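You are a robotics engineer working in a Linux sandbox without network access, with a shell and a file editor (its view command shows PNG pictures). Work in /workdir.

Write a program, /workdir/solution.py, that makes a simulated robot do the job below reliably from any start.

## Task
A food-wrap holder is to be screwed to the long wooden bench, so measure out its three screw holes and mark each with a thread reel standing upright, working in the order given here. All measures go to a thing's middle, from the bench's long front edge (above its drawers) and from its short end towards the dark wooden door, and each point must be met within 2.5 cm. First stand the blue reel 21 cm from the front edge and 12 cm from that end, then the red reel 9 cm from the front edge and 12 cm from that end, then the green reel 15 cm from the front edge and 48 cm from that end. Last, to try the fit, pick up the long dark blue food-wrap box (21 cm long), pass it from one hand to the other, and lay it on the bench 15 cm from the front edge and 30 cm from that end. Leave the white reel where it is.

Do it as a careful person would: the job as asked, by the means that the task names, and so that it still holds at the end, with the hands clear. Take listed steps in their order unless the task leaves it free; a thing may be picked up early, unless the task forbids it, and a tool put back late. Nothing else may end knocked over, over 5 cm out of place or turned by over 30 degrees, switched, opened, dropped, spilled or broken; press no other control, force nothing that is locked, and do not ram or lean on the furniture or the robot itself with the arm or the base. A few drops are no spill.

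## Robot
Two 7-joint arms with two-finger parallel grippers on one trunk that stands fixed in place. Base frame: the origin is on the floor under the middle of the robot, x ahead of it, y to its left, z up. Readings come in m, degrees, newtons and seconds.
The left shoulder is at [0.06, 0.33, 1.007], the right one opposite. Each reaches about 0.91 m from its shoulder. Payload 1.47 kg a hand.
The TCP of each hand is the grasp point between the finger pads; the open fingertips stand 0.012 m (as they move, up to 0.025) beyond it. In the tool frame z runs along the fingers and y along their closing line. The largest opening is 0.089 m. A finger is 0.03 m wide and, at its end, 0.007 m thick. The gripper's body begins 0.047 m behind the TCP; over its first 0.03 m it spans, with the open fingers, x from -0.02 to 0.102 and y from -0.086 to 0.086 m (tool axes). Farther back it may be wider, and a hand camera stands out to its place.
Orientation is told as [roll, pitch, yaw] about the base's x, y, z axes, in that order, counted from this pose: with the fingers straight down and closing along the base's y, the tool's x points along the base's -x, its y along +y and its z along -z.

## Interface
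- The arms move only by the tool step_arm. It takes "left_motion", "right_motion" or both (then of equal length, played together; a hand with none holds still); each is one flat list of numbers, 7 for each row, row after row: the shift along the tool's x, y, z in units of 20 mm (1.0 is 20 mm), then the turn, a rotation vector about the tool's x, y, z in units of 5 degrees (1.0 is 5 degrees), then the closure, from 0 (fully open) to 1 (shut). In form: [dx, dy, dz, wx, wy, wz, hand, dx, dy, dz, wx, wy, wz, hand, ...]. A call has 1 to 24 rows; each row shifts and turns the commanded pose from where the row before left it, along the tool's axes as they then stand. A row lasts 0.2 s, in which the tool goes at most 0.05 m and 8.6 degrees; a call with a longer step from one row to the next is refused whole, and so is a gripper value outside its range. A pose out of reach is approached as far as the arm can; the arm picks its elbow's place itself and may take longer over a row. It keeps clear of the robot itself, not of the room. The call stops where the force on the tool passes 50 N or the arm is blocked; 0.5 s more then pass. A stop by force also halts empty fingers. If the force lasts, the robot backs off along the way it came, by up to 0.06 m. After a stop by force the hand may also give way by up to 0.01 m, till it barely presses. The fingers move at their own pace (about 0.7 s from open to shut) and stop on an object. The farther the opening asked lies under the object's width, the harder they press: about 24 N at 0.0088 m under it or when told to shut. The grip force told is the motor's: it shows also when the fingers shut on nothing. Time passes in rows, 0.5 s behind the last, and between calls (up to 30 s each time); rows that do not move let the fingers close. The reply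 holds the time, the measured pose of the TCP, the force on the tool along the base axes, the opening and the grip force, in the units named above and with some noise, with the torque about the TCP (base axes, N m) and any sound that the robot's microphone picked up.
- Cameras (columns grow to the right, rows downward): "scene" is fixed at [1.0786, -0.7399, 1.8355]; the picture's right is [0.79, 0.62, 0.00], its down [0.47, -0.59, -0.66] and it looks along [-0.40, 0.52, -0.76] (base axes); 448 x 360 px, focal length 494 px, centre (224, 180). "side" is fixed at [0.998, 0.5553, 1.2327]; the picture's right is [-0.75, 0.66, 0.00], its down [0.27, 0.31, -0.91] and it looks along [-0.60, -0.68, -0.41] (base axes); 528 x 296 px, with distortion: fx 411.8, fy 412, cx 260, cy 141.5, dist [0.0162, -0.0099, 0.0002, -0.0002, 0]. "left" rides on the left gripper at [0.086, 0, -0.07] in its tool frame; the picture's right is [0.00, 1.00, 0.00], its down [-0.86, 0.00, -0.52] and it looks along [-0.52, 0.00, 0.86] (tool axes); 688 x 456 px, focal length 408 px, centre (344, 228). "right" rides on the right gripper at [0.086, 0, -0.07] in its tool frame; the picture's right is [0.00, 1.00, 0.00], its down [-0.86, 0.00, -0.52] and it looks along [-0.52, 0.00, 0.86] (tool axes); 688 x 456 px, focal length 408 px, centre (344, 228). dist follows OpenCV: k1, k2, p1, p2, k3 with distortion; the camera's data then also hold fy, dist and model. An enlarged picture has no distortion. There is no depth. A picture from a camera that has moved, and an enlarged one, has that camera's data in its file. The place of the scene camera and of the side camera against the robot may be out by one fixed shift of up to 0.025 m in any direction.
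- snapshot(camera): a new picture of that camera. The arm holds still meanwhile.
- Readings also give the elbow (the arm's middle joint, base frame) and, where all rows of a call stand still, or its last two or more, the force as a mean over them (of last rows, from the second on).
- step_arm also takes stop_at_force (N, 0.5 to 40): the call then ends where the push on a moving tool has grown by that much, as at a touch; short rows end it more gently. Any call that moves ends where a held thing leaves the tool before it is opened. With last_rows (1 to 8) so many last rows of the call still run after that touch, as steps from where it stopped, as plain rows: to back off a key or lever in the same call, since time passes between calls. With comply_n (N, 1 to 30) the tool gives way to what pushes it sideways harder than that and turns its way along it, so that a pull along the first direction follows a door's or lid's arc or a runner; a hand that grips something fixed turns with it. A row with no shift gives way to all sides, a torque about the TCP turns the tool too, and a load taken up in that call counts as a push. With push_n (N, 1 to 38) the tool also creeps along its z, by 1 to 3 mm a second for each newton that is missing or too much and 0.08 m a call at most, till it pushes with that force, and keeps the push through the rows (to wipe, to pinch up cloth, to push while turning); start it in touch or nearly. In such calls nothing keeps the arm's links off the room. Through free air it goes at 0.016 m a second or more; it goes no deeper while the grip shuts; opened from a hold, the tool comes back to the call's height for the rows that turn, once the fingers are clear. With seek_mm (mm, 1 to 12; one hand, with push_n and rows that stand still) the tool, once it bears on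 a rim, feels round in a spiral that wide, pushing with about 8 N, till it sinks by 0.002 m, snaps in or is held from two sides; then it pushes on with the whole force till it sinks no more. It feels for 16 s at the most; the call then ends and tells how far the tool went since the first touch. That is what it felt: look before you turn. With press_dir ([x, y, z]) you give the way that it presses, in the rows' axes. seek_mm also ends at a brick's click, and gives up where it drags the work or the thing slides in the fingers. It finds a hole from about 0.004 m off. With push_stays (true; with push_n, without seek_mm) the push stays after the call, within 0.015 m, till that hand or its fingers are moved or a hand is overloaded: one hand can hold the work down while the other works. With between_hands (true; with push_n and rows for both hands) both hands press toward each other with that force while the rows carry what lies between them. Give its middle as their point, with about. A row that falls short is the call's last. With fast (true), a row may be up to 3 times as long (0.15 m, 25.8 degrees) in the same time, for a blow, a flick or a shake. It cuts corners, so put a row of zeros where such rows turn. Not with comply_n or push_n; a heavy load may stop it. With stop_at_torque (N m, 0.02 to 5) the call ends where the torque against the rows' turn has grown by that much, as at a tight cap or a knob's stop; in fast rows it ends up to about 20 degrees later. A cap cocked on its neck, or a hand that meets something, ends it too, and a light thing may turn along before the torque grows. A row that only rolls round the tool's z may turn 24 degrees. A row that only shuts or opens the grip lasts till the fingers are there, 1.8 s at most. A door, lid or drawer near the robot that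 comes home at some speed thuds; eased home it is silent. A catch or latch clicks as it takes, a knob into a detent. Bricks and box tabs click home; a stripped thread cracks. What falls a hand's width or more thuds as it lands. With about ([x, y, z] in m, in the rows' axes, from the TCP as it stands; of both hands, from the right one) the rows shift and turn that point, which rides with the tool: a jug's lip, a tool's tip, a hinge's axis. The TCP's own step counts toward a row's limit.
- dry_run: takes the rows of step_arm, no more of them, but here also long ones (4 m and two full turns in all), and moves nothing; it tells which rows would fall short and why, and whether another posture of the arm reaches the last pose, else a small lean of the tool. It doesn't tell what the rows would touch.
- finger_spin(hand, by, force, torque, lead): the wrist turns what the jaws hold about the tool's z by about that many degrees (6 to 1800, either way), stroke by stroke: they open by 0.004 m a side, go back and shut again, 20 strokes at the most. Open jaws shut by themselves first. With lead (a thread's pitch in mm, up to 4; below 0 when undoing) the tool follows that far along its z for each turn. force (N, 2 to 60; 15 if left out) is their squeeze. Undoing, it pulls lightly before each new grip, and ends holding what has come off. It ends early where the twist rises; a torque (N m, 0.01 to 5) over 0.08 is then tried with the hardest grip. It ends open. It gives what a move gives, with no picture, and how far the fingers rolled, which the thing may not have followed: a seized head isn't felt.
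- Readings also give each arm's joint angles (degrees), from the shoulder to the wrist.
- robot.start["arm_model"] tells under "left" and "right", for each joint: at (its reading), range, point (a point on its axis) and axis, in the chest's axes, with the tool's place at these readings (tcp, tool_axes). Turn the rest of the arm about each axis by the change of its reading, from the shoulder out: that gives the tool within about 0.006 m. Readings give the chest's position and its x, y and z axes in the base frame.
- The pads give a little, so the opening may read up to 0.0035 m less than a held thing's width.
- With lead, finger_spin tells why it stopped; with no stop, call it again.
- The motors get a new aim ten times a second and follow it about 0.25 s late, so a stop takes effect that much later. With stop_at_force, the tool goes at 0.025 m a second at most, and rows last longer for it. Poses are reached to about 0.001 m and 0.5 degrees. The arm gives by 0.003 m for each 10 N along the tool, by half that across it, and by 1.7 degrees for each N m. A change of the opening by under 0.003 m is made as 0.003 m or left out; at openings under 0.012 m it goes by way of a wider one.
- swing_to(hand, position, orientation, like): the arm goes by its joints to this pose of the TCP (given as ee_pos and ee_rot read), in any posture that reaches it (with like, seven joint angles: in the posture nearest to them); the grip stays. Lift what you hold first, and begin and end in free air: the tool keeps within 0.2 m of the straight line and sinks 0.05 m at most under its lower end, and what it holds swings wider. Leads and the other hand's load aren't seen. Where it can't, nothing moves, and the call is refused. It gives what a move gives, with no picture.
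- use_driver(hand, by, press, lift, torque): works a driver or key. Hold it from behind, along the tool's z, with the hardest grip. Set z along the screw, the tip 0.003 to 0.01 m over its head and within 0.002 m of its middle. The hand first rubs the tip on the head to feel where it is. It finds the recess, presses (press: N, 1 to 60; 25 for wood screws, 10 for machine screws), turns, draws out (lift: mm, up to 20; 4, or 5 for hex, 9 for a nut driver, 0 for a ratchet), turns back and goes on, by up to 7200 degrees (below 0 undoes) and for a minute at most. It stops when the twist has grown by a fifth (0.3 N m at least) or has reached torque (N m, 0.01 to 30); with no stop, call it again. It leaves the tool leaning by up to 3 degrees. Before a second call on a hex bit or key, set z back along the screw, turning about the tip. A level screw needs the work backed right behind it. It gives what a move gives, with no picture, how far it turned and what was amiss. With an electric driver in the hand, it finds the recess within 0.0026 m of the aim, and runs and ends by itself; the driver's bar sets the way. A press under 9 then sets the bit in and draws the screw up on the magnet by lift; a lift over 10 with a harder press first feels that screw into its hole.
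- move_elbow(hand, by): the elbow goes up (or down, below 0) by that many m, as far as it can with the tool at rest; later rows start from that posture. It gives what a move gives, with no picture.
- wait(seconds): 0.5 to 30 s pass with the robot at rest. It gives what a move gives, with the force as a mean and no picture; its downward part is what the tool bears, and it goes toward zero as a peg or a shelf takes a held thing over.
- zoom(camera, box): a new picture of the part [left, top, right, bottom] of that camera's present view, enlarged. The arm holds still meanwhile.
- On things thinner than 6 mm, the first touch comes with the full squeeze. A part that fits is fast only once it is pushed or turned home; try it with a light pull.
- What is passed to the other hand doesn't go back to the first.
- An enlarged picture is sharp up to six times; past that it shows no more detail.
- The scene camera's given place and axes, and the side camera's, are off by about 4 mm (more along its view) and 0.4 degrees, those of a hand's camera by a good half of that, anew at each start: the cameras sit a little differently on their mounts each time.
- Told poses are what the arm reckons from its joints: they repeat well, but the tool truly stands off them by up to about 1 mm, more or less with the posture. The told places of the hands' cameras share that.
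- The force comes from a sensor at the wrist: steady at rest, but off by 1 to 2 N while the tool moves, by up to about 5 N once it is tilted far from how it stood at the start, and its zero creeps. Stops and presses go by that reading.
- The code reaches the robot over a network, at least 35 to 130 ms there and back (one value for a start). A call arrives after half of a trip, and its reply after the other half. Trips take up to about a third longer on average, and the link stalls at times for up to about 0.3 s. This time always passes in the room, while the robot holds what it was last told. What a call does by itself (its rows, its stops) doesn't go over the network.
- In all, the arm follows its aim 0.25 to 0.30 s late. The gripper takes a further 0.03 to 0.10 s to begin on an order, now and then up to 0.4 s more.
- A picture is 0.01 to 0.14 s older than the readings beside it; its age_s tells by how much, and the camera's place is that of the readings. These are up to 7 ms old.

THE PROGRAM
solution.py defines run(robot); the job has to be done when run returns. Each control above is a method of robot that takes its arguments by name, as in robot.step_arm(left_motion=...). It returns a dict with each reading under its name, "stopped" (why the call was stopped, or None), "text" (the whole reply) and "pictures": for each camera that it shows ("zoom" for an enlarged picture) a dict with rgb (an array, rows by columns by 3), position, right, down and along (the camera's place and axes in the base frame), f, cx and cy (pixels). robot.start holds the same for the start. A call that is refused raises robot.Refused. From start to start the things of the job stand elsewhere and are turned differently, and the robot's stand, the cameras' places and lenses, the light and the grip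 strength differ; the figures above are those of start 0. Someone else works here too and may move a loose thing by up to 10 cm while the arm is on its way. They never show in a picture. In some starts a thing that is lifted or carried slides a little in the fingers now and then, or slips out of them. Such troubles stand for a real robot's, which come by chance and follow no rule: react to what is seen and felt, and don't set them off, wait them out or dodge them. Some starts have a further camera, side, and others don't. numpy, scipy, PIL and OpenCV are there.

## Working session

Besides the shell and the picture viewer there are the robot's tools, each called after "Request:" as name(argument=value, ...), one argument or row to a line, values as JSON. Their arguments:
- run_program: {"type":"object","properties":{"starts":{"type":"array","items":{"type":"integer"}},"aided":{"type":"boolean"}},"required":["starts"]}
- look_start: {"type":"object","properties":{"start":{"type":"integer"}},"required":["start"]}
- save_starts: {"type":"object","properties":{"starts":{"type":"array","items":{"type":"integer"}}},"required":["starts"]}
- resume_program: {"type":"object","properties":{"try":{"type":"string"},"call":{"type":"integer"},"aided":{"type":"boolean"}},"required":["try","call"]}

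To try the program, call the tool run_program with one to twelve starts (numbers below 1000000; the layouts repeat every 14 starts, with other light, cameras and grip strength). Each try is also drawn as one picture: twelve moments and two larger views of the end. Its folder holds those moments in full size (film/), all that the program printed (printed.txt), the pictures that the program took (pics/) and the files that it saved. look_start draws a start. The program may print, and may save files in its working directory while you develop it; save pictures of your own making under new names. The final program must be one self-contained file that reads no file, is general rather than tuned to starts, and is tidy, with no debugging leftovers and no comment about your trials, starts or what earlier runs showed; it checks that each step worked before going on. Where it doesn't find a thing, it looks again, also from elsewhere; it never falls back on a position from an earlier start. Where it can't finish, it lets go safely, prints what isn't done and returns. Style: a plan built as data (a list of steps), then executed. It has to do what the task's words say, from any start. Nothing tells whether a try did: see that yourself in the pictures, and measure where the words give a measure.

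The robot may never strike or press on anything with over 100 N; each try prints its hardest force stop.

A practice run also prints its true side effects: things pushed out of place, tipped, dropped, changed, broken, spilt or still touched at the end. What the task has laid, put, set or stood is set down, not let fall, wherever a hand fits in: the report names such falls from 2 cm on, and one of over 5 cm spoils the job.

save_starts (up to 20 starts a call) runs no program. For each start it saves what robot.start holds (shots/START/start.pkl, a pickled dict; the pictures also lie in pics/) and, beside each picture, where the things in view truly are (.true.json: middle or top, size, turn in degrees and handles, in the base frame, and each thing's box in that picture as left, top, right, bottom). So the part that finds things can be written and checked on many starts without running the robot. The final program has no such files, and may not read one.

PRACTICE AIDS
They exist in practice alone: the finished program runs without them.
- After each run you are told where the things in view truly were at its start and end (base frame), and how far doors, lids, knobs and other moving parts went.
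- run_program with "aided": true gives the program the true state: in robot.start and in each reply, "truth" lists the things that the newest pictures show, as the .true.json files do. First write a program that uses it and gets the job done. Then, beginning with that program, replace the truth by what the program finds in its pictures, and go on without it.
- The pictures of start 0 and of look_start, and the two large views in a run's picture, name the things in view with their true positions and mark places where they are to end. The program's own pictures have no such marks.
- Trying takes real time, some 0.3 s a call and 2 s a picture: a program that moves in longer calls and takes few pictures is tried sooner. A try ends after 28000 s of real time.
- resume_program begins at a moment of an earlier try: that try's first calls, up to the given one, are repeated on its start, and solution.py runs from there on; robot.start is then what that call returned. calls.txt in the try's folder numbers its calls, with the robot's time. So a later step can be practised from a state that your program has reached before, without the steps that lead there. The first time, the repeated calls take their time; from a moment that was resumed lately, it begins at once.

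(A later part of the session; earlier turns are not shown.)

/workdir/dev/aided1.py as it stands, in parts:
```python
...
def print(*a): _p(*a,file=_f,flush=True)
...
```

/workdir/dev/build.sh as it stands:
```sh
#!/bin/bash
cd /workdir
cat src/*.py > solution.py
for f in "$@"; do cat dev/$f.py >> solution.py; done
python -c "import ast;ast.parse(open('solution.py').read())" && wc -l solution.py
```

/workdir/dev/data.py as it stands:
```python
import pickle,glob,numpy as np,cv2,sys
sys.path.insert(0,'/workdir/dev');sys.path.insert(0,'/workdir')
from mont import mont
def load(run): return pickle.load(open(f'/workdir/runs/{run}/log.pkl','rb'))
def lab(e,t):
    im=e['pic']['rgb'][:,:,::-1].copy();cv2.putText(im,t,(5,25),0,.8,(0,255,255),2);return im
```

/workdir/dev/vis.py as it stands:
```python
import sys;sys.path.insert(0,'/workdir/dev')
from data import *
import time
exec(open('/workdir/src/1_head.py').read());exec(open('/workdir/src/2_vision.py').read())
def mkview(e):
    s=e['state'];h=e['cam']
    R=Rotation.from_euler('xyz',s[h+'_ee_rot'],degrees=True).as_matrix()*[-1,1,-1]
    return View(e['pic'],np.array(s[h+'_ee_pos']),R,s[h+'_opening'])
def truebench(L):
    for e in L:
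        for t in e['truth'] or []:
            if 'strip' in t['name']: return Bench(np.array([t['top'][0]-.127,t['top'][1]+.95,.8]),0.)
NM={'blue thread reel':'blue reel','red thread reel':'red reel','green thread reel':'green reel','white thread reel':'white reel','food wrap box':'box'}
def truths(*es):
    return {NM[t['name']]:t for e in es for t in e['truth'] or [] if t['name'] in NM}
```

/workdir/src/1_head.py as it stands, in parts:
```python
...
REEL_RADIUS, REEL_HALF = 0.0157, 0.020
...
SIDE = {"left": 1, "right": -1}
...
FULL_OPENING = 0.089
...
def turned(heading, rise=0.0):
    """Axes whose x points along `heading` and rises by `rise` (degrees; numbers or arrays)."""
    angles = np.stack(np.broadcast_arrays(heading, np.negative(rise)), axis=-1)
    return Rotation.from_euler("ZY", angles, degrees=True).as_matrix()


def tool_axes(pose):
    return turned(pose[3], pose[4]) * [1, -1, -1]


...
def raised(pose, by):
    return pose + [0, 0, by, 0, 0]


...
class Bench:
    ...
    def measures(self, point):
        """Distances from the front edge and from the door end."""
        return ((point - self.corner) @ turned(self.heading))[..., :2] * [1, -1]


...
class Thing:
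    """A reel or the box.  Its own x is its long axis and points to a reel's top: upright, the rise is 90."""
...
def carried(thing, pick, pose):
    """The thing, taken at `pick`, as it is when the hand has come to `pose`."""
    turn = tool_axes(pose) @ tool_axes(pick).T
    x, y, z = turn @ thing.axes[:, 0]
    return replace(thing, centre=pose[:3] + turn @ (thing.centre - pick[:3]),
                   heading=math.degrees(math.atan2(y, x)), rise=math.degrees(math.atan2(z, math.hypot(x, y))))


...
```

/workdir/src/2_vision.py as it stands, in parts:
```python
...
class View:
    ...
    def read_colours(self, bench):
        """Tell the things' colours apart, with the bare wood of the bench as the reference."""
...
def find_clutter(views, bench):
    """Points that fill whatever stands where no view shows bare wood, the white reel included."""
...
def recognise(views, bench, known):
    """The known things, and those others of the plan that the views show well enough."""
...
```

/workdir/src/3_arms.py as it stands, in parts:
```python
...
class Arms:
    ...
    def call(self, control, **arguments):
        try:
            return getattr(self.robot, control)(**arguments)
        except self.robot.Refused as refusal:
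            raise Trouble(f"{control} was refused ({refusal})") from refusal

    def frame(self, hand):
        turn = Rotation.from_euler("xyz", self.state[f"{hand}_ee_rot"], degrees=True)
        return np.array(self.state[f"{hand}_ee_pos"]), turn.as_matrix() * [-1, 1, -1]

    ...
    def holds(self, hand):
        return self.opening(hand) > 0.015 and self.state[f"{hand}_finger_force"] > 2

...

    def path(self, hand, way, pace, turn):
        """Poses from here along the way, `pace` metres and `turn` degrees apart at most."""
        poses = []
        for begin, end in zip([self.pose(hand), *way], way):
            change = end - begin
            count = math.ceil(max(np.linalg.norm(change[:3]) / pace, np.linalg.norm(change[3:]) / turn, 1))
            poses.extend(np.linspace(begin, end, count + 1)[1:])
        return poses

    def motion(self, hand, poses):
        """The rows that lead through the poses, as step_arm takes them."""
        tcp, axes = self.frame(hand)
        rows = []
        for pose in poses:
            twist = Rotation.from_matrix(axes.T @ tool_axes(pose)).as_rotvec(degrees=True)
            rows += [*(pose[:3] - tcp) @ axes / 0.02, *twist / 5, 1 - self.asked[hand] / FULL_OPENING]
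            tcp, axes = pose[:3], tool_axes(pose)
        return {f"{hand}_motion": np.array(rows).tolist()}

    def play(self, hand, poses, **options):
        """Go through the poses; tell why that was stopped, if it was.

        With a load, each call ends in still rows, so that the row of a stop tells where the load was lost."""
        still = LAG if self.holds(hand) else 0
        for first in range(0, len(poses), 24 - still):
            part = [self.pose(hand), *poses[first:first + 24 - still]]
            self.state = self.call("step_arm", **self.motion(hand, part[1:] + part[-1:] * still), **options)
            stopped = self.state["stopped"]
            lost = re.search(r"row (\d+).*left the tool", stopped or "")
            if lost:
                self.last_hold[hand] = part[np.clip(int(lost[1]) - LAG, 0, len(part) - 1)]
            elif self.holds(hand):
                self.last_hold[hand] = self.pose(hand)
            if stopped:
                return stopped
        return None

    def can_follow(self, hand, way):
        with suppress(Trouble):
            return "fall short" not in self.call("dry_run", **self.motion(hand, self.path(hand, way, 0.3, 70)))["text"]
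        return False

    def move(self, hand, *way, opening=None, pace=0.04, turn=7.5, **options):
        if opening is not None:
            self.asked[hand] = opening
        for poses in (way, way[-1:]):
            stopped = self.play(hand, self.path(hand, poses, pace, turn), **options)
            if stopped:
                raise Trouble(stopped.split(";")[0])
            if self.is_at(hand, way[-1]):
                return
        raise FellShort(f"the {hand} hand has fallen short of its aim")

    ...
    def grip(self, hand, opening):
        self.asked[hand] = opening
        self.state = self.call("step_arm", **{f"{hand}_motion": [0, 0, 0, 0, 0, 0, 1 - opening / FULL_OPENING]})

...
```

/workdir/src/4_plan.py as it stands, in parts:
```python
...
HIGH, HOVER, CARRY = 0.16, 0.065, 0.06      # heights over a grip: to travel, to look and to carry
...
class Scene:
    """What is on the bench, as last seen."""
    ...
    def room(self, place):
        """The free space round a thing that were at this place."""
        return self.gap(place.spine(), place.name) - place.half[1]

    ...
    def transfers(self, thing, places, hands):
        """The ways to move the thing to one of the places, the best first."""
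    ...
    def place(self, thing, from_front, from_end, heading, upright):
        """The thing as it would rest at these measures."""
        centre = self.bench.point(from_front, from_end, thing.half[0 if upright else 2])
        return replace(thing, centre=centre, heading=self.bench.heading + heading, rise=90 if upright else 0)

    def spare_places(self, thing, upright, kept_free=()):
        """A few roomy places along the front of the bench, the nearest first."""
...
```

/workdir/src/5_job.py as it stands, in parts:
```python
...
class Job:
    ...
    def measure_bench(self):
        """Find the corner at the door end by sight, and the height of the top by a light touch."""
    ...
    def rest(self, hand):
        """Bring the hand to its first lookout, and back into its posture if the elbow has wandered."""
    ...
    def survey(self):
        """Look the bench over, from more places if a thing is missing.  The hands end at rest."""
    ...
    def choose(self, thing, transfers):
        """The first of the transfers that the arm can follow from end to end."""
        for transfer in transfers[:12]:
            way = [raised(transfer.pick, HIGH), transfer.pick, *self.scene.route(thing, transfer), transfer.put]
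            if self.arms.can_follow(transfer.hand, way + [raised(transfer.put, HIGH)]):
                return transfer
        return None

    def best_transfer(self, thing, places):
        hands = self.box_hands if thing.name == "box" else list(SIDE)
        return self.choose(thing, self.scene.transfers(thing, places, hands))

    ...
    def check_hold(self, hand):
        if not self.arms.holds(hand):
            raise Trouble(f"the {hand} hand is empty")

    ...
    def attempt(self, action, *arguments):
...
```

```bash
cd /workdir; python - <<'E'
a='src/3_arms.py'
s=open(a).read()
i=s.index("    def path(self");j=s.index("    def move(self")
s=s[:i]+'''    def path(self, hand, way, pace, turn):
        """Poses from here along the way, `pace` metres and `turn` degrees apart at most."""
        poses = [self.pose(hand)]
        for end in way:
            change = end - poses[-1]
            count = math.ceil(max(np.linalg.norm(change[:3]) / pace, np.linalg.norm(change[3:]) / turn, 1))
            poses.extend(np.linspace(poses[-1], end, count + 1)[1:])
        return poses

    def rows(self, hand, path):
        """The shifts and turns that lead along the path."""
        tcp, axes = self.frame(hand)
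        rows = []
        for pose in path[1:]:
            twist = Rotation.from_matrix(axes.T @ tool_axes(pose)).as_rotvec(degrees=True)
            rows.append([*(pose[:3] - tcp) @ axes / 0.02, *twist / 5])
            tcp, axes = pose[:3], tool_axes(pose)
        return rows

    def motion(self, hand, rows):
        closure = 1 - self.asked[hand] / FULL_OPENING
        return {f"{hand}_motion": [float(value) for row in rows for value in (*row, closure)]}

    def play(self, hand, path, **options):
        """Follow the path; tell why that was stopped, if it was.

        With a load, each call ends in still rows, so that the row of a stop tells where the load was lost."""
        rows, still = self.rows(hand, path), [STILL] * LAG if self.holds(hand) else []
        for first in range(0, len(rows), 24 - len(still)):
            part = rows[first:first + 24 - len(still)]
            self.state = self.call("step_arm", **self.motion(hand, part + still), **options)
            stopped = self.state["stopped"]
            lost = re.search(r"row (\\d+).*left the tool", stopped or "")
            if lost:
                self.last_hold[hand] = path[first + np.clip(int(lost[1]) - LAG, 0, len(part))]
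            elif self.holds(hand):
                self.last_hold[hand] = self.pose(hand)
            if stopped:
                return stopped
        return None

    def can_follow(self, hand, way):
        with suppress(Trouble):
            rows = self.rows(hand, self.path(hand, way, 0.3, 70))
            return "fall short" not in self.call("dry_run", **self.motion(hand, rows))["text"]
        return False

'''+s[j:]
s=s.replace('''self.call("step_arm", **{f"{hand}_motion": [0, 0, 0, 0, 0, 0, 1 - opening / FULL_OPENING]})''','''self.call("step_arm", **self.motion(hand, [STILL]))''')
s=s.replace('''LAG = 3 ''','''STILL = [0] * 6             # a row that does not move
LAG = 3 ''')
open(a,'w').write(s)
E
cat > dev/t_lying.py <<'E'
from vis import *
exec(open('/workdir/src/4_plan.py').read())
np.set_printoptions(precision=2,suppress=True,linewidth=170)
rng=np.random.default_rng(0)
for run in sys.argv[1:]:
    L=load(run);B=truebench(L)
    i=[i for i,e in enumerate(L) if e['tag']=='survey' and e['cam']=='left'][0]
    vs=[mkview(x).read_colours(B) for x in L[i:i+2]]
    th=recognise(vs,B,{});S=Scene(B,th,find_clutter(vs,B));c=Counter()
    for k in range(16):
        while 1:
            m=[rng.uniform(.03,.27),rng.uniform(.06,.65),rng.uniform(-180,180)]
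            t=S.place(th['blue reel'],*m,False)
            if S.room(t)>.004:break
        t0=time.time();T=S.transfers(t,S.spare_places(t,True),SIDE)
        if T: c['direct']+=1;continue
        T=S.transfers(t,S.spare_places(t,False),SIDE)
        if not T: print(run,'STUCK',np.array(m),round(S.room(t),3));continue
        p=T[0].place;T2=S.transfers(p,S.spare_places(p,True),SIDE)
        print(run,np.array(m),round(S.room(t),3),'->',B.measures(p.centre),p.heading,T[0].hand,T[0].pick[3:],T[0].put[3:],'then',len(T2),round(time.time()-t0,1))
    print(run,c)
E
cd dev; for r in 008_start1 008_start4 008_start7 008_start11; do python t_lying.py $r & done; wait
```

```text
008_start4 [ 0.18  0.49 15.7 ] 0.044 -> [0.11 0.48] 0.0 right [15.7 15. ] [-0. 15.] then 16 0.7
008_start4 [ 0.24  0.08 82.68] 0.044 -> [0.11 0.13] 0.0 left [-7.32 15.  ] [-90.  15.] then 32 0.5
008_start4 [ 0.27  0.46 54.17] 0.044 -> [0.11 0.48] 0.0 right [54.17 35.  ] [-0. 35.] then 16 0.3
008_start4 [  0.2    0.37 -68.31] 0.034 -> [0.11 0.28] 0.0 left [-68.31  45.  ] [-0. 45.] then 16 0.4
008_start4 [  0.17   0.26 -39.02] 0.015 -> [0.11 0.23] 0.0 left [-39.02  45.  ] [ 0. 45.] then 16 0.4
008_start4 [ 0.24  0.19 44.35] 0.044 -> [0.11 0.18] 0.0 left [44.35 35.  ] [ 0. 35.] then 32 0.5
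008_start4 Counter({'direct': 10})
008_start7 [ 0.27  0.46 54.17] 0.044 -> [0.07 0.48] 0.0 right [54.17 25.  ] [ 0. 25.] then 47 0.6
008_start7 [  0.2    0.37 -68.31] 0.031 -> [0.11 0.28] 0.0 left [-68.31  15.  ] [-0. 15.] then 32 0.6
008_start7 [ 0.24  0.19 44.35] 0.044 -> [0.11 0.18] 0.0 left [44.35 25.  ] [ 0. 25.] then 48 0.8
008_start7 Counter({'direct': 13})
008_start1 [  0.18   0.29 179.  ] 0.01 -> [0.07 0.28] 180.0 left [-91.  45.] [-90.  45.] then 96 1.0
008_start1 [ 0.27  0.46 54.17] 0.044 -> [0.11 0.48] 0.0 right [54.17 25.  ] [-0. 25.] then 48 0.6
008_start1 [  0.2    0.37 -68.31] 0.036 -> [0.11 0.23] 0.0 left [-68.31  15.  ] [ 0. 15.] then 48 0.7
008_start1 [ 0.24  0.19 44.35] 0.044 -> [0.11 0.18] 0.0 left [44.35 25.  ] [ 0. 25.] then 48 0.6
008_start1 Counter({'direct': 12})
008_start11 [ 0.18  0.49 15.7 ] 0.01 -> [0.11 0.43] 0.0 left [-74.3  35. ] [-90.  35.] then 94 1.5
008_start11 [ 0.27  0.46 54.17] 0.035 -> [0.11 0.43] 0.0 left [-35.83  35.  ] [-90.  35.] then 94 1.0
008_start11 [  0.2    0.37 -68.31] 0.044 -> [0.11 0.43] 0.0 right [21.69 15.  ] [90. 15.] then 94 1.2
008_start11 [  0.15   0.58 156.26] 0.005 -> [0.11 0.63] 180.0 right [66.26 45.  ] [90. 45.] then 96 1.0
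008_start11 [  0.17   0.26 -39.02] 0.013 -> [0.11 0.23] 0.0 right [50.98 25.  ] [90. 25.] then 48 0.6
008_start11 [ 0.24  0.19 44.35] 0.044 -> [0.11 0.18] 0.0 left [44.35 25.  ] [ 0. 25.] then 48 0.4
008_start11 Counter({'direct': 10})
```

```bash
cd /workdir; cat > dev/probe_slip.py <<'E'


import pickle
SEED=1
def run(robot):
    job=Job(robot);A=job.arms;T={};rec=[];last={};V={}
    call=A.call
    def call2(c,**k):
        r=call(c,**k)
        for t in r.get('truth') or []:
            if 'centre' in t: T[t['name'].replace(' thread','')]=t
        if c=='step_arm' and r['stopped'] and 'left the tool' in r['stopped']: last.update(text=r['stopped'],n_rows=len(k.get('left_motion') or k['right_motion'])//7)
        return r
    A.call=call2
    job.measure_bench();job.survey();B=job.bench
    rng=np.random.default_rng(SEED+int(abs(robot.start['left_ee_pos'][0])*1e4))
    def thing(n):
        t=T[n]
        return Thing(n,np.r_[t['centre'][:2],B.top+REEL_HALF],0,90)
    up=lambda n:not 45<T[n]['tilt']<135 and T[n]['centre'][2]>.7
    real=job.line_up
    job.line_up=lambda th,tr:(A.move(tr.hand,raised(tr.pick,HIGH),raised(tr.pick,HOVER),opening=tr.opening),(th,tr.pick))[1] if th.upright else real(th,tr)
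    job.take_hold=lambda h,th:(A.grip(h,V['grip']),job.check_hold(h))
    job.carry=lambda h,*w:(A.move(h,*w,pace=V['pace'],turn=5),job.check_hold(h))
    names=['blue reel','red reel','green reel']
    best=lambda th,pl:job.choose(th,job.scene.transfers(th,pl,['left']))
    try:
      for i in range(30):
        n=names[i%3]
        for m in names:
            if up(m): job.scene.things[m]=thing(m)
        if not up(n): continue
        th=thing(n);v0=B.measures(th.centre)[1]
        if i%3==2: job.rest('left')
        for k in range(50):
            pl=job.scene.place(th,rng.uniform(.09,.21),rng.uniform(.1,.16) if v0>.26 else rng.uniform(.34,.42),0,True)
            if job.scene.room(pl)>.035: break
        V.update(grip=float(rng.choice([0,.027])),pace=float(rng.choice([.02,.01])));tr=best(th,[pl])
        if tr is None: continue
        last.clear();e=dict(V,n=n,lean=tr.pick[4],tilt0=T[n]['tilt'],pick=tr.pick,centre=th.centre,put=tr.put);rec.append(e)
        if job.attempt(job.relocate,th,tr): e['put_err']=np.linalg.norm((T[n]['centre']-pl.centre)[:2]);e['put_tilt']=T[n]['tilt'];continue
        hand,t0,pick=job.taken;b=carried(t0,pick,A.last_hold[hand]);e.update(last,drop=b.centre,hold=A.last_hold[hand],slip=True)
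        job.survey();e['end']=dict(T[n]);e['tries']=0
        if n in job.scene.things: s=job.scene.things[n];e.update(seen=s.centre,top=s.heading,seen_up=s.upright)
        for k in range(6):
            th=job.scene.things.get(n)
            if th is None or th.upright: break
            e['tries']+=1;V['grip']=0;V['pace']=.02
            ok=job.attempt(job.relocate,th,job.best_transfer(th,job.scene.spare_places(th,True)) or job.best_transfer(th,job.scene.spare_places(th,False)))
            e['slips2']=e.get('slips2',0)+(not ok)
            job.survey()
        e['final']=T[n]['tilt']
    finally: pickle.dump(rec,open('slips.pkl','wb'))
E
cat > dev/t_slips.py <<'E'
from vis import *
np.set_printoptions(precision=0,suppress=True,linewidth=170)
cnt={};rows=[];errs=[]
for run in sorted(sum([glob.glob('/workdir/runs/'+a) for a in sys.argv[1:]],[])):
    for i,e in enumerate(pickle.load(open(run+'/slips.pkl','rb'))):
        key=(e['grip'],e['pace']);c=cnt.setdefault(key,Counter());c['n']+=1
        if not e.get('slip'):
            errs.append(e.get('put_err',0))
            if e.get('put_tilt',e['tilt0'])!=e['tilt0'] or e.get('put_err',0)>.008: print('odd put',run[-11:],i,key,e['tilt0'],e['put_tilt'],e['put_err'])
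            continue
        if 'final' not in e: print('unfinished',run,i);continue
        end=e['end'];lying=45<end['tilt']<135;flip=(e['final']>90)!=(e['tilt0']>90)
        c['slip']+=1;c['lying']+=lying;c['wrong']+=flip
        d=(np.array(end['centre'])-e['drop'])[:2]@turned(e['hold'][3])[:2,:2]
        s=f"{run[-11:]}#{i:2d} {key} l{e['lean']:2.0f} {e.get('text','')[11:17]}/{e.get('n_rows')} z{(e['drop'][2]-.82)*1e3:.0f} d{d*1e3}"
        if lying and 'top' in e:
            D=(np.array(end['centre'])-e['drop'])@turned(e['top']);s+=f" LYING along {D[0]*1e3:.0f} aside {D[1]*1e3:.0f} tries {e['tries']} {e.get('slips2')}"
        if flip: s+=' WRONG'
        if 45<e['final']<135: s+=' STILL LYING'
        if lying or flip or np.hypot(*d)>.015: rows.append((key,s))
for h,s in sorted(rows,key=lambda r:r[0]):print(s)
for k in sorted(cnt):print(k,dict(cnt[k]))
E
dev/build.sh debug probe_slip
```

```text
1201 solution.py
```

Request:
run_program(
  starts=[0,2,3,4,7,9,10,11],
  aided=true,
)

```text
start 0: the program ran to its end; ended at 1085 s after 457 calls; force stops 0; side effects: reel tipped; reel tipped; picture: runs/012_start0/film.png
truly, at the start (base frame, m): blue thread reel middle [0.696, 0.006, 0.82], turned 62.0 degrees; front edge strip top [0.597, -0.58, 0.8], turned -90.0 degrees; red thread reel middle [0.602, -0.027, 0.82], turned 172.0 degrees; green thread reel middle [0.644, 0.091, 0.82], turned -150.0 degrees; food wrap box middle [0.631, -0.448, 0.825], turned 180.0 degrees
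truly, at the end (base frame, m): 
truly, parts that move: spoon drawer slides from 0 (shut) to 320 (open) mm: 0 at the start, 0 to 0 on the way, 0 at the end; egg steamer start key slides from 0 (shut) to 3 (open) mm: -0 at the start, -0 to -0 on the way, -0 at the end; chopstick drawer slides from 0 (shut) to 320 (open) mm: 0 at the start, 0 to 0 on the way, 0 at the end
Trouble: stopped in row 14 (left hand): the held thing left the tool.
Trouble: stopped in row 7 (left hand): the held thing left the tool.
Trouble: stopped in row 6 (left hand): the held thing left the tool.
Trouble: stopped in row 14 (left hand): the held thing left the tool.
Trouble: stopped in row 17 (left hand): the held thing left the tool.
Trouble: stopped in row 19 (left hand): the held thing left the tool.
Trouble: stopped in row 15 (right hand): the held thing left the tool.
Trouble: stopped in row 7 (left hand): the held thing left the tool.
Trouble: stopped in row 16 (left hand): the held thing left the tool.
Trouble: something is under what the left hand holds.
Trouble: stopped in row 16 (left hand): the held thing left the tool.

start 2: the program ran to its end; ended at 1068 s after 415 calls; force stops 0; side effects: reel tipped; picture: runs/012_start2/film.png
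truly, at the start (base frame, m): blue thread reel middle [0.654, 0.063, 0.82], turned 71.0 degrees; front edge strip top [0.597, -0.53, 0.8], turned -90.0 degrees; red thread reel middle [0.583, 0.044, 0.82], turned -111.0 degrees; green thread reel middle [0.627, 0.118, 0.82], turned -4.0 degrees; food wrap box middle [0.598, -0.218, 0.825], turned 180.0 degrees
truly, at the end (base frame, m): 
truly, parts that move: spoon drawer slides from 0 (shut) to 320 (open) mm: 0 at the start, 0 to 0 on the way, 0 at the end; egg steamer start key slides from 0 (shut) to 3 (open) mm: -0 at the start, -0 to -0 on the way, -0 at the end; chopstick drawer slides from 0 (shut) to 320 (open) mm: 0 at the start, 0 to 0 on the way, 0 at the end
Trouble: stopped in row 16 (left hand): the held thing left the tool.
Trouble: stopped in row 6 (left hand): the held thing left the tool.
Trouble: the left hand is empty.
Trouble: stopped in row 4 (left hand): the held thing left the tool.
Trouble: stopped in row 8 (left hand): the held thing left the tool.
Trouble: something is under what the left hand holds.

start 3: the program ran to its end; ended at 891 s after 361 calls; force stops 0; side effects: none; picture: runs/012_start3/film.png
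truly, at the start (base frame, m): blue thread reel middle [0.688, -0.014, 0.82], turned 146.0 degrees; front edge strip top [0.597, -0.58, 0.8], turned -90.0 degrees; red thread reel middle [0.582, -0.013, 0.82], turned -128.0 degrees; green thread reel middle [0.615, 0.062, 0.82], turned -60.0 degrees; food wrap box middle [0.546, -0.336, 0.825], turned 180.0 degrees
truly, at the end (base frame, m): blue thread reel middle [0.567, 0.247, 0.82], turned -27.0 degrees; front edge strip top [0.597, -0.58, 0.8], turned -90.0 degrees; red thread reel middle [0.643, 0.248, 0.82], turned -97.0 degrees; green thread reel middle [0.586, -0.046, 0.82], turned -84.0 degrees; food wrap box middle [0.546, -0.336, 0.825], turned 180.0 degrees; white thread reel middle [0.76, 0.03, 0.82], turned 180.0 degrees; egg middle [0.88, -0.036, 0.824], turned 34.0 degrees; egg middle [0.88, -0.084, 0.824], turned 34.0 degrees; egg dish middle [0.88, -0.06, 0.811], turned 180.0 degrees; small water jug middle [0.866, 0.1, 0.86], turned 180.0 degrees; spoon drawer middle [0.675, 0.057, 0.663], slid to 0.0 (shut 0.0, open 0.32); batter jug middle [0.856, -0.23, 0.85], turned 180.0 degrees; red bean cup middle [0.83, 0.25, 0.83], turned 180.0 degrees
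truly, parts that move: spoon drawer slides from 0 (shut) to 320 (open) mm: 0 at the start, 0 to 0 on the way, 0 at the end; egg steamer start key slides from 0 (shut) to 3 (open) mm: -0 at the start, -0 to -0 on the way, -0 at the end; chopstick drawer slides from 0 (shut) to 320 (open) mm: 0 at the start, 0 to 0 on the way, 0 at the end
Trouble: stopped in row 14 (left hand): the held thing left the tool.
Trouble: stopped in row 12 (left hand): the held thing left the tool.
Trouble: stopped in row 6 (left hand): the held thing left the tool.
Trouble: stopped in row 5 (left hand): the held thing left the tool.

start 4: the program ran to its end; ended at 726 s after 297 calls; force stops 0; side effects: reel tipped; reel tipped; reel tipped; picture: runs/012_start4/film.png
truly, at the start (base frame, m): blue thread reel middle [0.757, 0.014, 0.82], turned -61.0 degrees; front edge strip top [0.647, -0.58, 0.8], turned -90.0 degrees; red thread reel middle [0.647, -0.008, 0.82], turned 79.0 degrees; green thread reel middle [0.689, 0.063, 0.82], turned 140.0 degrees; food wrap box middle [0.701, -0.297, 0.825], turned 180.0 degrees
truly, at the end (base frame, m): 
truly, parts that move: spoon drawer slides from 0 (shut) to 320 (open) mm: 0 at the start, 0 to 0 on the way, 0 at the end; egg steamer start key slides from 0 (shut) to 3 (open) mm: -0 at the start, -0 to -0 on the way, -0 at the end; chopstick drawer slides from 0 (shut) to 320 (open) mm: 0 at the start, 0 to 0 on the way, 0 at the end
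Trouble: stopped in row 18 (left hand): the held thing left the tool.
Trouble: stopped in row 13 (left hand): the held thing left the tool.
Trouble: stopped in row 19 (left hand): the held thing left the tool.
Trouble: the green reel is no longer where it was.
Trouble: the green reel is no longer where it was.
Trouble: the green reel is no longer where it was.
Trouble: the green reel is no longer where it was.
Trouble: the green reel is no longer where it was.
Trouble: the green reel is no longer where it was.
Trouble: stopped in row 9 (left hand): the held thing left the tool.
Trouble: stopped in row 6 (left hand): the held thing left the tool.

start 7: the program ran to its end; ended at 918 s after 371 calls; force stops 0; side effects: reel tipped; picture: runs/012_start7/film.png
truly, at the start (base frame, m): blue thread reel middle [0.666, -0.012, 0.82], turned 110.0 degrees; front edge strip top [0.597, -0.58, 0.8], turned -90.0 degrees; red thread reel middle [0.606, -0.008, 0.82], turned 52.0 degrees; green thread reel middle [0.647, 0.06, 0.82], turned 154.0 degrees; food wrap box middle [0.682, -0.197, 0.825], turned 180.0 degrees; white thread reel middle [0.76, 0.03, 0.82], turned 180.0 degrees
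truly, at the end (base frame, m): 
truly, parts that move: spoon drawer slides from 0 (shut) to 320 (open) mm: 0 at the start, 0 to 0 on the way, 0 at the end; egg steamer start key slides from 0 (shut) to 3 (open) mm: -0 at the start, -0 to -0 on the way, -0 at the end; chopstick drawer slides from 0 (shut) to 320 (open) mm: 0 at the start, 0 to 0 on the way, 0 at the end
Trouble: stopped in row 19 (left hand): the held thing left the tool.
Trouble: stopped in row 11 (left hand): the held thing left the tool.
Trouble: something is under what the left hand holds.
Trouble: stopped in row 7 (left hand): the held thing left the tool.

start 9: the program ran to its end; ended at 856 s after 351 calls; force stops 0; side effects: reel tipped; picture: runs/012_start9/film.png
truly, at the start (base frame, m): blue thread reel middle [0.651, -0.032, 0.82], turned -68.0 degrees; front edge strip top [0.597, -0.58, 0.8], turned -90.0 degrees; red thread reel middle [0.551, 0.006, 0.82], turned 140.0 degrees; green thread reel middle [0.592, 0.097, 0.82], turned 94.0 degrees; food wrap box middle [0.559, -0.327, 0.825], turned -180.0 degrees
truly, at the end (base frame, m): 
truly, parts that move: spoon drawer slides from 0 (shut) to 320 (open) mm: 0 at the start, 0 to 0 on the way, 0 at the end; egg steamer start key slides from 0 (shut) to 3 (open) mm: -0 at the start, -0 to -0 on the way, -0 at the end; chopstick drawer slides from 0 (shut) to 320 (open) mm: 0 at the start, 0 to 0 on the way, 0 at the end
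Trouble: stopped in row 20 (left hand): the held thing left the tool.
Trouble: stopped in row 24 (left hand): the held thing left the tool.
Trouble: stopped in row 4 (left hand): the held thing left the tool.
Trouble: stopped in row 6 (left hand): the held thing left the tool.
Trouble: stopped in row 7 (left hand): the held thing left the tool.
Trouble: stopped in row 13 (left hand): the held thing left the tool.
Trouble: stopped in row 22 (left hand): the held thing left the tool.
Trouble: stopped in row 16 (left hand): the held thing left the tool.
Trouble: stopped in row 8 (left hand): the held thing left the tool.

start 10: the program ran to its end; ended at 1108 s after 537 calls; force stops 0; side effects: reel tipped; picture: runs/012_start10/film.png
truly, at the start (base frame, m): blue thread reel middle [0.708, 0.007, 0.82], turned 1.0 degrees; front edge strip top [0.647, -0.58, 0.8], turned -90.0 degrees; red thread reel middle [0.62, -0.01, 0.82], turned 180.0 degrees; green thread reel middle [0.642, 0.058, 0.82], turned 91.0 degrees; food wrap box middle [0.733, -0.265, 0.825], turned 180.0 degrees
truly, at the end (base frame, m): blue thread reel middle [0.611, 0.002, 0.82], turned -159.0 degrees; front edge strip top [0.647, -0.58, 0.8], turned -90.0 degrees; red thread reel middle [0.688, -0.012, 0.82], turned -124.0 degrees; green thread reel middle [0.632, 0.09, 0.815], turned 90.0 degrees; food wrap box middle [0.733, -0.265, 0.825], turned 180.0 degrees; white thread reel middle [0.81, 0.03, 0.82], turned 180.0 degrees; small water jug middle [0.916, 0.1, 0.86], turned 180.0 degrees; egg middle [0.93, -0.036, 0.824], turned 34.0 degrees; egg middle [0.93, -0.084, 0.824], turned 34.0 degrees; egg dish middle [0.93, -0.06, 0.811], turned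 180.0 degrees; spoon drawer middle [0.725, 0.057, 0.663], slid to 0.0 (shut 0.0, open 0.32); batter jug middle [0.906, -0.23, 0.85], turned 180.0 degrees; red bean cup middle [0.88, 0.25, 0.83], turned 180.0 degrees; egg steamer start key middle [1.09, -0.088, 0.823], slid to -0.0 (shut 0.0, open 0.003)
truly, parts that move: spoon drawer slides from 0 (shut) to 320 (open) mm: 0 at the start, 0 to 0 on the way, 0 at the end; egg steamer start key slides from 0 (shut) to 3 (open) mm: -0 at the start, -0 to -0 on the way, -0 at the end; chopstick drawer slides from 0 (shut) to 320 (open) mm: 0 at the start, 0 to 0 on the way, 0 at the end
Trouble: stopped in row 17 (left hand): the held thing left the tool.
Trouble: something is under what the left hand holds.
Trouble: something is under what the left hand holds.
Trouble: stopped in row 5 (left hand): the held thing left the tool.
Trouble: stopped in row 12 (left hand): the held thing left the tool.
Trouble: stopped in row 5 (left hand): the held thing left the tool.

start 11: the program ran to its end; ended at 1010 s after 400 calls; force stops 0; side effects: none; picture: runs/012_start11/film.png
truly, at the start (base frame, m): blue thread reel middle [0.689, 0.0, 0.82], turned 85.0 degrees; front edge strip top [0.597, -0.58, 0.8], turned -90.0 degrees; red thread reel middle [0.597, 0.007, 0.82], turned -172.0 degrees; green thread reel middle [0.618, 0.076, 0.82], turned -89.0 degrees; food wrap box middle [0.648, -0.168, 0.825], turned 180.0 degrees
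truly, at the end (base frame, m): blue thread reel middle [0.576, 0.137, 0.82], turned 142.0 degrees; front edge strip top [0.597, -0.58, 0.8], turned -90.0 degrees; red thread reel middle [0.613, 0.253, 0.82], turned -82.0 degrees; green thread reel middle [0.676, 0.234, 0.82], turned 7.0 degrees; food wrap box middle [0.648, -0.168, 0.825], turned 180.0 degrees; red bean cup middle [0.83, 0.25, 0.83], turned 180.0 degrees; small water jug middle [0.866, 0.1, 0.86], turned 180.0 degrees; white thread reel middle [0.76, 0.03, 0.82], turned 180.0 degrees; steel ice beaker middle [0.94, 0.28, 0.84], turned 180.0 degrees; spoon drawer middle [0.675, 0.057, 0.663], slid to 0.0 (shut 0.0, open 0.32); egg middle [0.88, -0.036, 0.824], turned 34.0 degrees; egg dish middle [0.88, -0.06, 0.811], turned 180.0 degrees; egg middle [0.88, -0.084, 0.824], turned 34.0 degrees
truly, parts that move: spoon drawer slides from 0 (shut) to 320 (open) mm: 0 at the start, 0 to 0 on the way, 0 at the end; egg steamer start key slides from 0 (shut) to 3 (open) mm: -0 at the start, -0 to -0 on the way, -0 at the end; chopstick drawer slides from 0 (shut) to 320 (open) mm: 0 at the start, 0 to 0 on the way, 0 at the end
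Trouble: stopped in row 14 (left hand): the held thing left the tool.
Trouble: the left hand is empty.
Trouble: stopped in row 15 (left hand): the held thing left the tool.
Trouble: stopped in row 6 (left hand): the held thing left the tool.
Trouble: something is under what the left hand holds.
Trouble: the left hand is empty.
Trouble: stopped in row 15 (left hand): the held thing left the tool.
Trouble: stopped in row 7 (left hand): the held thing left the tool.
Trouble: stopped in row 17 (left hand): the held thing left the tool.
```

```bash
cd /workdir; python dev/t_slips.py '012_*' 2>&1 | tail -60
```

```text
odd put /012_start0 18 (0.027, 0.01) 0 0 0.2833578489774769
odd put /012_start0 26 (0.027, 0.01) 180 180 0.26317571067802203
odd put /012_start2 17 (0.027, 0.02) 0 0 0.21258914064096668
odd put /012_start2 21 (0.027, 0.01) 0 0 0.11196111794768479
odd put /012_start2 23 (0.0, 0.01) 0 0 0.14915742074605595
odd put /012_start2 29 (0.0, 0.01) 0 0 0.29931808205309435
odd put /012_start4 17 (0.0, 0.02) 0 90 0.05965542092869915
odd put /012_start7 24 (0.0, 0.02) 0 0 0.253104922442941
odd put /012_start9 28 (0.027, 0.02) 0 0 0.1414882845130603
odd put /012_start9 29 (0.0, 0.01) 0 0 0.20703564236349645
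/012_start0#19 (0.0, 0.01) l 0 row 7 /24 z59 d[-72. 118.]
/012_start0#22 (0.0, 0.01) l 0 row 16/24 z59 d[93. 58.] LYING along -77 aside -79 tries 1 0 WRONG
012_start10# 0 (0.0, 0.01) l24 row 17/24 z60 d[-61. 102.] LYING along -117 aside 22 tries 1 0
012_start11#27 (0.0, 0.01) l16 row 17/24 z59 d[-19. -28.] LYING along 24 aside -24 tries 1 0
/012_start2#18 (0.0, 0.01) l 8 row 4 /22 z60 d[  35. -132.]
/012_start2#20 (0.0, 0.01) l 0 row 8 /24 z60 d[-125. -109.]
/012_start3#10 (0.0, 0.01) l 0 row 12/24 z60 d[16. 26.] LYING along 31 aside 2 tries 1 0
/012_start4# 1 (0.0, 0.01) l16 row 18/24 z59 d[18. 14.] LYING along 20 aside -11 tries 1 0
/012_start9# 2 (0.0, 0.01) l 0 row 20/24 z60 d[ 2. 36.] LYING along 36 aside 2 tries 1 0
/012_start0#10 (0.0, 0.02) l16 row 17/24 z59 d[25. 40.] LYING along 44 aside -16 tries 1 0
/012_start0#29 (0.0, 0.02) l16 row 16/21 z59 d[-106.  134.]
012_start10#23 (0.0, 0.02) l24 row 12/19 z60 d[-55.   3.] LYING along 55 aside -2 tries 6 0 STILL LYING
012_start10#25 (0.0, 0.02) l 8 row 5 /24 z30 d[14. -6.]
012_start11#23 (0.0, 0.02) l 8 row 14/21 z15 d[-39.   6.] LYING along 35 aside -19 tries 2 1
012_start11#25 (0.0, 0.02) l 8 row 7 /24 z59 d[-62. -69.] LYING along 42 aside -82 tries 1 0
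/012_start2#13 (0.0, 0.02) l 8 row 6 /20 z60 d[-40. -85.] LYING along -75 aside 57 tries 1 0 WRONG
/012_start2#24 (0.0, 0.02) l 8 row 8 /17 z60 d[  -0. -169.]
/012_start3# 0 (0.0, 0.02) l16 row 14/23 z60 d[ 13. -69.] LYING along 69 aside 10 tries 1 0
/012_start4#10 (0.0, 0.02) l32 row 9 /21 z59 d[  2. -60.] WRONG
/012_start7#11 (0.0, 0.02) l16 row 19/21 z59 d[ 47. -60.] LYING along -75 aside -13 tries 2 0 WRONG
/012_start0# 5 (0.027, 0.01) l 0 row 14/24 z59 d[27. 23.] LYING along 36 aside 0 tries 1 0
/012_start2#14 (0.027, 0.01) l 8 row 6 /21 z47 d[ 20. -60.] LYING along 63 aside -5 tries 2 0
/012_start0# 0 (0.027, 0.02) l16 row 14/24 z59 d[ 18. -58.] LYING along 47 aside 38 tries 1 0
/012_start0#11 (0.027, 0.02) l16 row 19/20 z59 d[-19.  38.] LYING along 41 aside 10 tries 3 1 WRONG
012_start10#20 (0.027, 0.02) l32 row 5 /24 z40 d[30. -4.] LYING along 30 aside -0 tries 2 0
/012_start4# 8 (0.027, 0.02) l16 row 19/20 z59 d[-32.  42.] LYING along 33 aside -41 tries 6 6 STILL LYING
/012_start7#17 (0.027, 0.02) l40 row 11/18 z59 d[ 27. -24.] LYING along 28 aside -24 tries 1 0
/012_start9# 7 (0.027, 0.02) l 0 row 24/24 z60 d[ -0. -34.] LYING along 34 aside 1 tries 1 0
/012_start9#24 (0.027, 0.02) l24 row 22/24 z60 d[-69. -24.] WRONG
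(0.0, 0.01) {'n': 58, 'slip': 12, 'lying': 6, 'wrong': 1}
(0.0, 0.02) {'n': 66, 'slip': 21, 'lying': 7, 'wrong': 3}
(0.027, 0.01) {'n': 50, 'slip': 6, 'lying': 2, 'wrong': 0}
(0.027, 0.02) {'n': 55, 'slip': 13, 'lying': 6, 'wrong': 2}
```

```bash
cd /workdir; python - <<'E'
import pickle,numpy as np
np.set_printoptions(precision=3,suppress=True,linewidth=200)
for run,ids in (('012_start0',(19,22,29)),('012_start2',(13,18,20,24)),('012_start4',(10,)),('012_start9',(24,)),('012_start7',(11,)),('012_start10',(0,))):
    R=pickle.load(open(f'runs/{run}/slips.pkl','rb'))
    for i in ids:
        e=R[i];print(run,i,e['n'],'from',e['centre'][:2],'put',e['put'][:2],'drop',e['drop'],'true',e['end']['centre'],e['end']['tilt'],'seen',e.get('seen'),e.get('seen_up'))
E
grep -n "TROUBLE" runs/012_start2/dbg.txt
```

```text
012_start0 19 red reel from [0.645 0.215] put [ 0.581 -0.034] drop [0.55  0.114 0.879] true [0.645, 0.215, 0.82] 0 seen [0.554 0.105 0.819] True
012_start0 22 red reel from [0.551 0.106] put [0.597 0.212] drop [0.578 0.127 0.879] true [0.67, 0.067, 0.815] 90 seen [0.673 0.066 0.815] False
012_start0 29 green reel from [0.569 0.241] put [0.664 0.014] drop [0.637 0.083 0.879] true [0.569, 0.24, 0.82] 180 seen [0.643 0.085 0.819] True
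012_start2 13 red reel from [0.667 0.06 ] put [0.606 0.305] drop [0.667 0.06  0.88 ] true [0.59, 0.006, 0.815] 90 seen [0.589 0.006 0.815] False
012_start2 18 blue reel from [0.621 0.033] put [0.567 0.316] drop [0.621 0.169 0.88 ] true [0.621, 0.033, 0.82] 0 seen [0.625 0.174 0.82 ] True
012_start2 20 green reel from [0.566 0.027] put [0.569 0.311] drop [0.691 0.136 0.88 ] true [0.566, 0.027, 0.82] 0 seen [0.698 0.138 0.82 ] True
012_start2 24 blue reel from [0.653 0.065] put [0.672 0.308] drop [0.668 0.234 0.88 ] true [0.653, 0.065, 0.82] 0 seen [0.663 0.252 0.815] False
012_start4 10 red reel from [0.72  0.014] put [0.617 0.217] drop [0.706 0.044 0.879] true [0.652, 0.018, 0.82] 180 seen [0.654 0.017 0.819] True
012_start9 24 blue reel from [ 0.675 -0.043] put [0.676 0.213] drop [0.623 0.091 0.88 ] true [0.55, 0.085, 0.82] 180 seen [0.549 0.086 0.82 ] True
012_start7 11 green reel from [0.572 0.265] put [0.672 0.027] drop [0.667 0.044 0.879] true [0.68, -0.031, 0.815] 90 seen [ 0.679 -0.031  0.815] False
012_start10 0 blue reel from [0.708 0.007] put [0.668 0.262] drop [0.705 0.071 0.88 ] true [0.645, 0.173, 0.815] 90 seen [0.647 0.173 0.815] False
227:!!! TROUBLE stopped in row 16 (left hand): the held thing left the tool
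245:!!! TROUBLE stopped in row 6 (left hand): the held thing left the tool
296:!!! TROUBLE the left hand is empty
415:!!! TROUBLE stopped in row 4 (left hand): the held thing left the tool
451:!!! TROUBLE stopped in row 8 (left hand): the held thing left the tool
514:!!! TROUBLE something is under what the left hand holds
```

```bash
cd /workdir; for s in 0 2 7 10 11; do grep -B4 "TROUBLE something is under" runs/012_start$s/dbg.txt | cut -c1-190; echo; done
```

```text
1001.9 step_ l [0.576, 0.147, 0.889] [-14.0, 0.0] op 0.0316 18.6 F [0.5, -0.2, -0.8] q [46, 21, -30, 105, 13, 56, -3]  
1005.7 step_ l [0.579, 0.265, 0.889] [-0.0, 0.0] op 0.0316 17.7 F [0.3, 0.1, -0.8] q [39, 17, -35, 111, 12, 54, -1]  
1007.8 step_ l [0.579, 0.265, 0.868] [-0.0, 0.0] op 0.0316 18.1 F [0.9, -0.1, -0.1] q [38, 19, -34, 112, 14, 51, -2] stopped in row 8 (left hand): the force on the tool changed by as much as
1008.9 step_ l [0.579, 0.265, 0.868] [-0.0, 0.0] op 0.0316 17.8 F [0.4, 0.2, 0.0] q [38, 19, -34, 112, 14, 51, -2] stopped in row 3 (left hand): the force on the tool changed by as much as w
!!! TROUBLE something is under what the left hand holds

 846.9 step_ l [0.651, 0.064, 0.832] [-15.0, 8.0] op 0.0317 23.1 F [0.0, 0.0, 0.5] q [34, 37, -11, 89, 8, 45, 4]  
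 852.5 step_ l [0.673, 0.308, 0.89] [-1.0, 8.0] op 0.0317 22.8 F [0.1, -0.3, 0.5] q [18, 27, -19, 97, 11, 49, -5]  
 854.6 step_ l [0.673, 0.309, 0.872] [-0.0, 8.0] op 0.0317 22.9 F [0.0, 0.1, 1.2] q [18, 28, -19, 98, 12, 46, -6] stopped in row 7 (left hand): the force on the tool changed by as much as w 
 855.8 step_ l [0.673, 0.309, 0.872] [-1.0, 8.0] op 0.0317 22.1 F [-0.3, 0.1, 1.3] q [18, 28, -19, 98, 12, 46, -6] stopped in row 3 (left hand): the force on the tool changed by as much as w
!!! TROUBLE something is under what the left hand holds

 676.7 step_ l [0.593, 0.224, 0.892] [-45.0, 16.0] op 0.0296 27.5 F [0.6, -0.9, 0.0] q [39, 13, -32, 120, 26, 38, -55]  
        truth green thread reel [0.596, 0.221, 0.86] -113.0 180
 678.9 step_ l [0.593, 0.224, 0.872] [-46.0, 16.0] op 0.0296 27.8 F [0.3, -0.8, -0.5] q [38, 15, -30, 120, 29, 36, -58] stopped in row 8 (left hand): the force on the tool changed by as much
 679.9 step_ l [0.593, 0.223, 0.872] [-46.0, 16.0] op 0.0296 28.2 F [0.4, -0.8, 0.1] q [38, 15, -30, 120, 29, 36, -58] stopped in row 2 (left hand): the force on the tool changed by as much 
!!! TROUBLE something is under what the left hand holds

 308.9 step_ l [0.692, 0.241, 0.891] [60.0, 16.0] op 0.0317 27.8 F [0.6, -0.6, 0.1] q [55, 51, -63, 84, 34, 62, 51]  
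        truth green thread reel [0.693, 0.245, 0.86] 158.0 0
 310.7 step_ l [0.692, 0.241, 0.872] [60.0, 16.0] op 0.0317 28.1 F [0.6, -0.5, 0.5] q [56, 53, -63, 86, 36, 60, 50] stopped in row 7 (left hand): the force on the tool changed by as much as 
 311.8 step_ l [0.693, 0.242, 0.872] [60.0, 16.0] op 0.0317 27.6 F [0.6, -0.7, 0.1] q [55, 53, -62, 85, 36, 60, 51] stopped in row 3 (left hand): the force on the tool changed by as much as 
!!! TROUBLE something is under what the left hand holds
--
 448.8 step_ l [0.708, 0.245, 0.892] [-90.0, 32.0] op 0.0295 15.3 F [-0.3, -0.2, -0.6] q [5, 42, -12, 73, 42, 73, -109]  
        truth red thread reel [0.708, 0.237, 0.86] 157.0 1
 450.7 step_ l [0.709, 0.246, 0.876] [-90.0, 32.0] op 0.0295 14.8 F [-0.4, -0.3, -0.1] q [5, 43, -12, 73, 42, 71, -110] stopped in row 7 (left hand): the force on the tool changed by as much
 451.8 step_ l [0.709, 0.245, 0.876] [-90.0, 32.0] op 0.0295 14.5 F [-0.3, -0.8, 0.0] q [5, 43, -12, 74, 42, 71, -111] stopped in row 3 (left hand): the force on the tool changed by as much 
!!! TROUBLE something is under what the left hand holds

        truth green thread reel [0.566, 0.228, 0.86] -98.0 0
 589.2 step_ l [0.566, 0.229, 0.87] [-75.0, 0.0] op 0.0297 17.9 F [0.0, 0.0, 0.4] q [48, 19, -39, 114, 15, 51, -74] stopped in row 7 (left hand): the force on the tool changed by as much as 
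        truth green thread reel [0.566, 0.227, 0.86] -98.0 1
 590.3 step_ l [0.566, 0.228, 0.87] [-75.0, 0.0] op 0.0297 18.4 F [0.0, -0.4, 0.7] q [48, 19, -39, 114, 15, 51, -74] stopped in row 2 (left hand): the force on the tool changed by as much as
!!! TROUBLE something is under what the left hand holds
```

```bash
cd /workdir; n=$(grep -n "no longer where" runs/012_start4/dbg.txt | head -1 | cut -d: -f1); sed -n "$((n-22)),$((n+1))p" runs/012_start4/dbg.txt | cut -c1-170
```

```text
 268.9 step_ l [0.62, 0.012, 0.897] [-30.0, 16.0] op 0.0572 0.1 F [0.9, 0.3, -0.7] q [50, 28, -24, 97, 17, 41, -11]  
 273.0 step_ l [0.62, 0.011, 0.831] [-30.0, 16.0] op 0.0572 0.0 F [0.8, 0.1, -0.5] q [50, 34, -23, 100, 22, 32, -15]  
 274.2 step_ l [0.62, 0.011, 0.831] [-30.0, 16.0] op 0.0311 18.1 F [0.7, 0.2, -0.2] q [50, 34, -23, 100, 22, 32, -15]  
        truth green thread reel [0.706, 0.264, 0.816] -156.0 90
 278.4 step_ l [0.724, 0.214, 0.892] [-15.0, 16.0] op 0.0259 0.1 F [0.3, 0.5, -0.4] q [31, 36, -28, 88, 25, 44, -19] stopped in row 19 (left hand): the held thing left th
!!! TROUBLE stopped in row 19 (left hand): the held thing left the tool
 280.0 step_ l [0.724, 0.214, 0.989] [-15.0, 16.0] op 0.0259 0.0 F [0.5, 0.1, -0.6] q [31, 31, -30, 80, 20, 57, -16]  
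 285.2 step_ l [0.47, 0.197, 1.088] [-180.0, -15.0] op 0.0 21.0 F [0.7, 0.4, -0.6] q [38, -21, -14, 121, -12, 65, -152]  
   pic 11 left survey
   pic 12 right survey
  > find_box box [0.705, -0.298, 0.824] h-0 r0 w0.045 q0.39 (1.1s)
  > find_reel blue reel: blue reel [0.668, 0.268, 0.819] h0 r90 q0.97 (0.2s)
  > find_reel red reel: red reel [0.723, 0.014, 0.819] h0 r90 q1.02 (0.2s)
  > find_reel green reel: green reel [0.707, 0.263, 0.815] h-17 r0 q0.57 (0.2s)
  > transfers 96 (0.4s)
   dry every row is in reach
  > choose left 0.057 [0.706, 0.264, 0.83, 163.398, -5.0] [0.617, 0.192, 0.823, -14.8, 75.0] (0.1s)
 293.3 step_ l [0.594, 0.233, 1.038] [-1.0, -10.0] op 0.0572 0.0 F [0.5, 0.4, -0.7] q [22, 23, -17, 74, 7, 93, 5]  
 298.9 step_ l [0.706, 0.264, 0.928] [164.0, -5.0] op 0.0572 0.0 F [0.7, 0.7, -0.7] q [34, 41, -43, 76, 30, 68, 153]  
 299.8 step_ l [0.707, 0.265, 0.896] [164.0, -5.0] op 0.0572 0.0 F [0.5, 0.0, -0.4] q [34, 42, -42, 79, 31, 64, 152]  
   pic 13 left line_up
  > look_closely green reel [0.707, 0.262, 0.815] h114 r0 (0.1s)
!!! TROUBLE the green reel is no longer where it was
 301.6 step_ l [0.706, 0.265, 0.988] [164.0, -5.0] op 0.0572 0.1 F [0.4, 0.5, -0.8] q [32, 39, -44, 69, 28, 76, 155]  
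```

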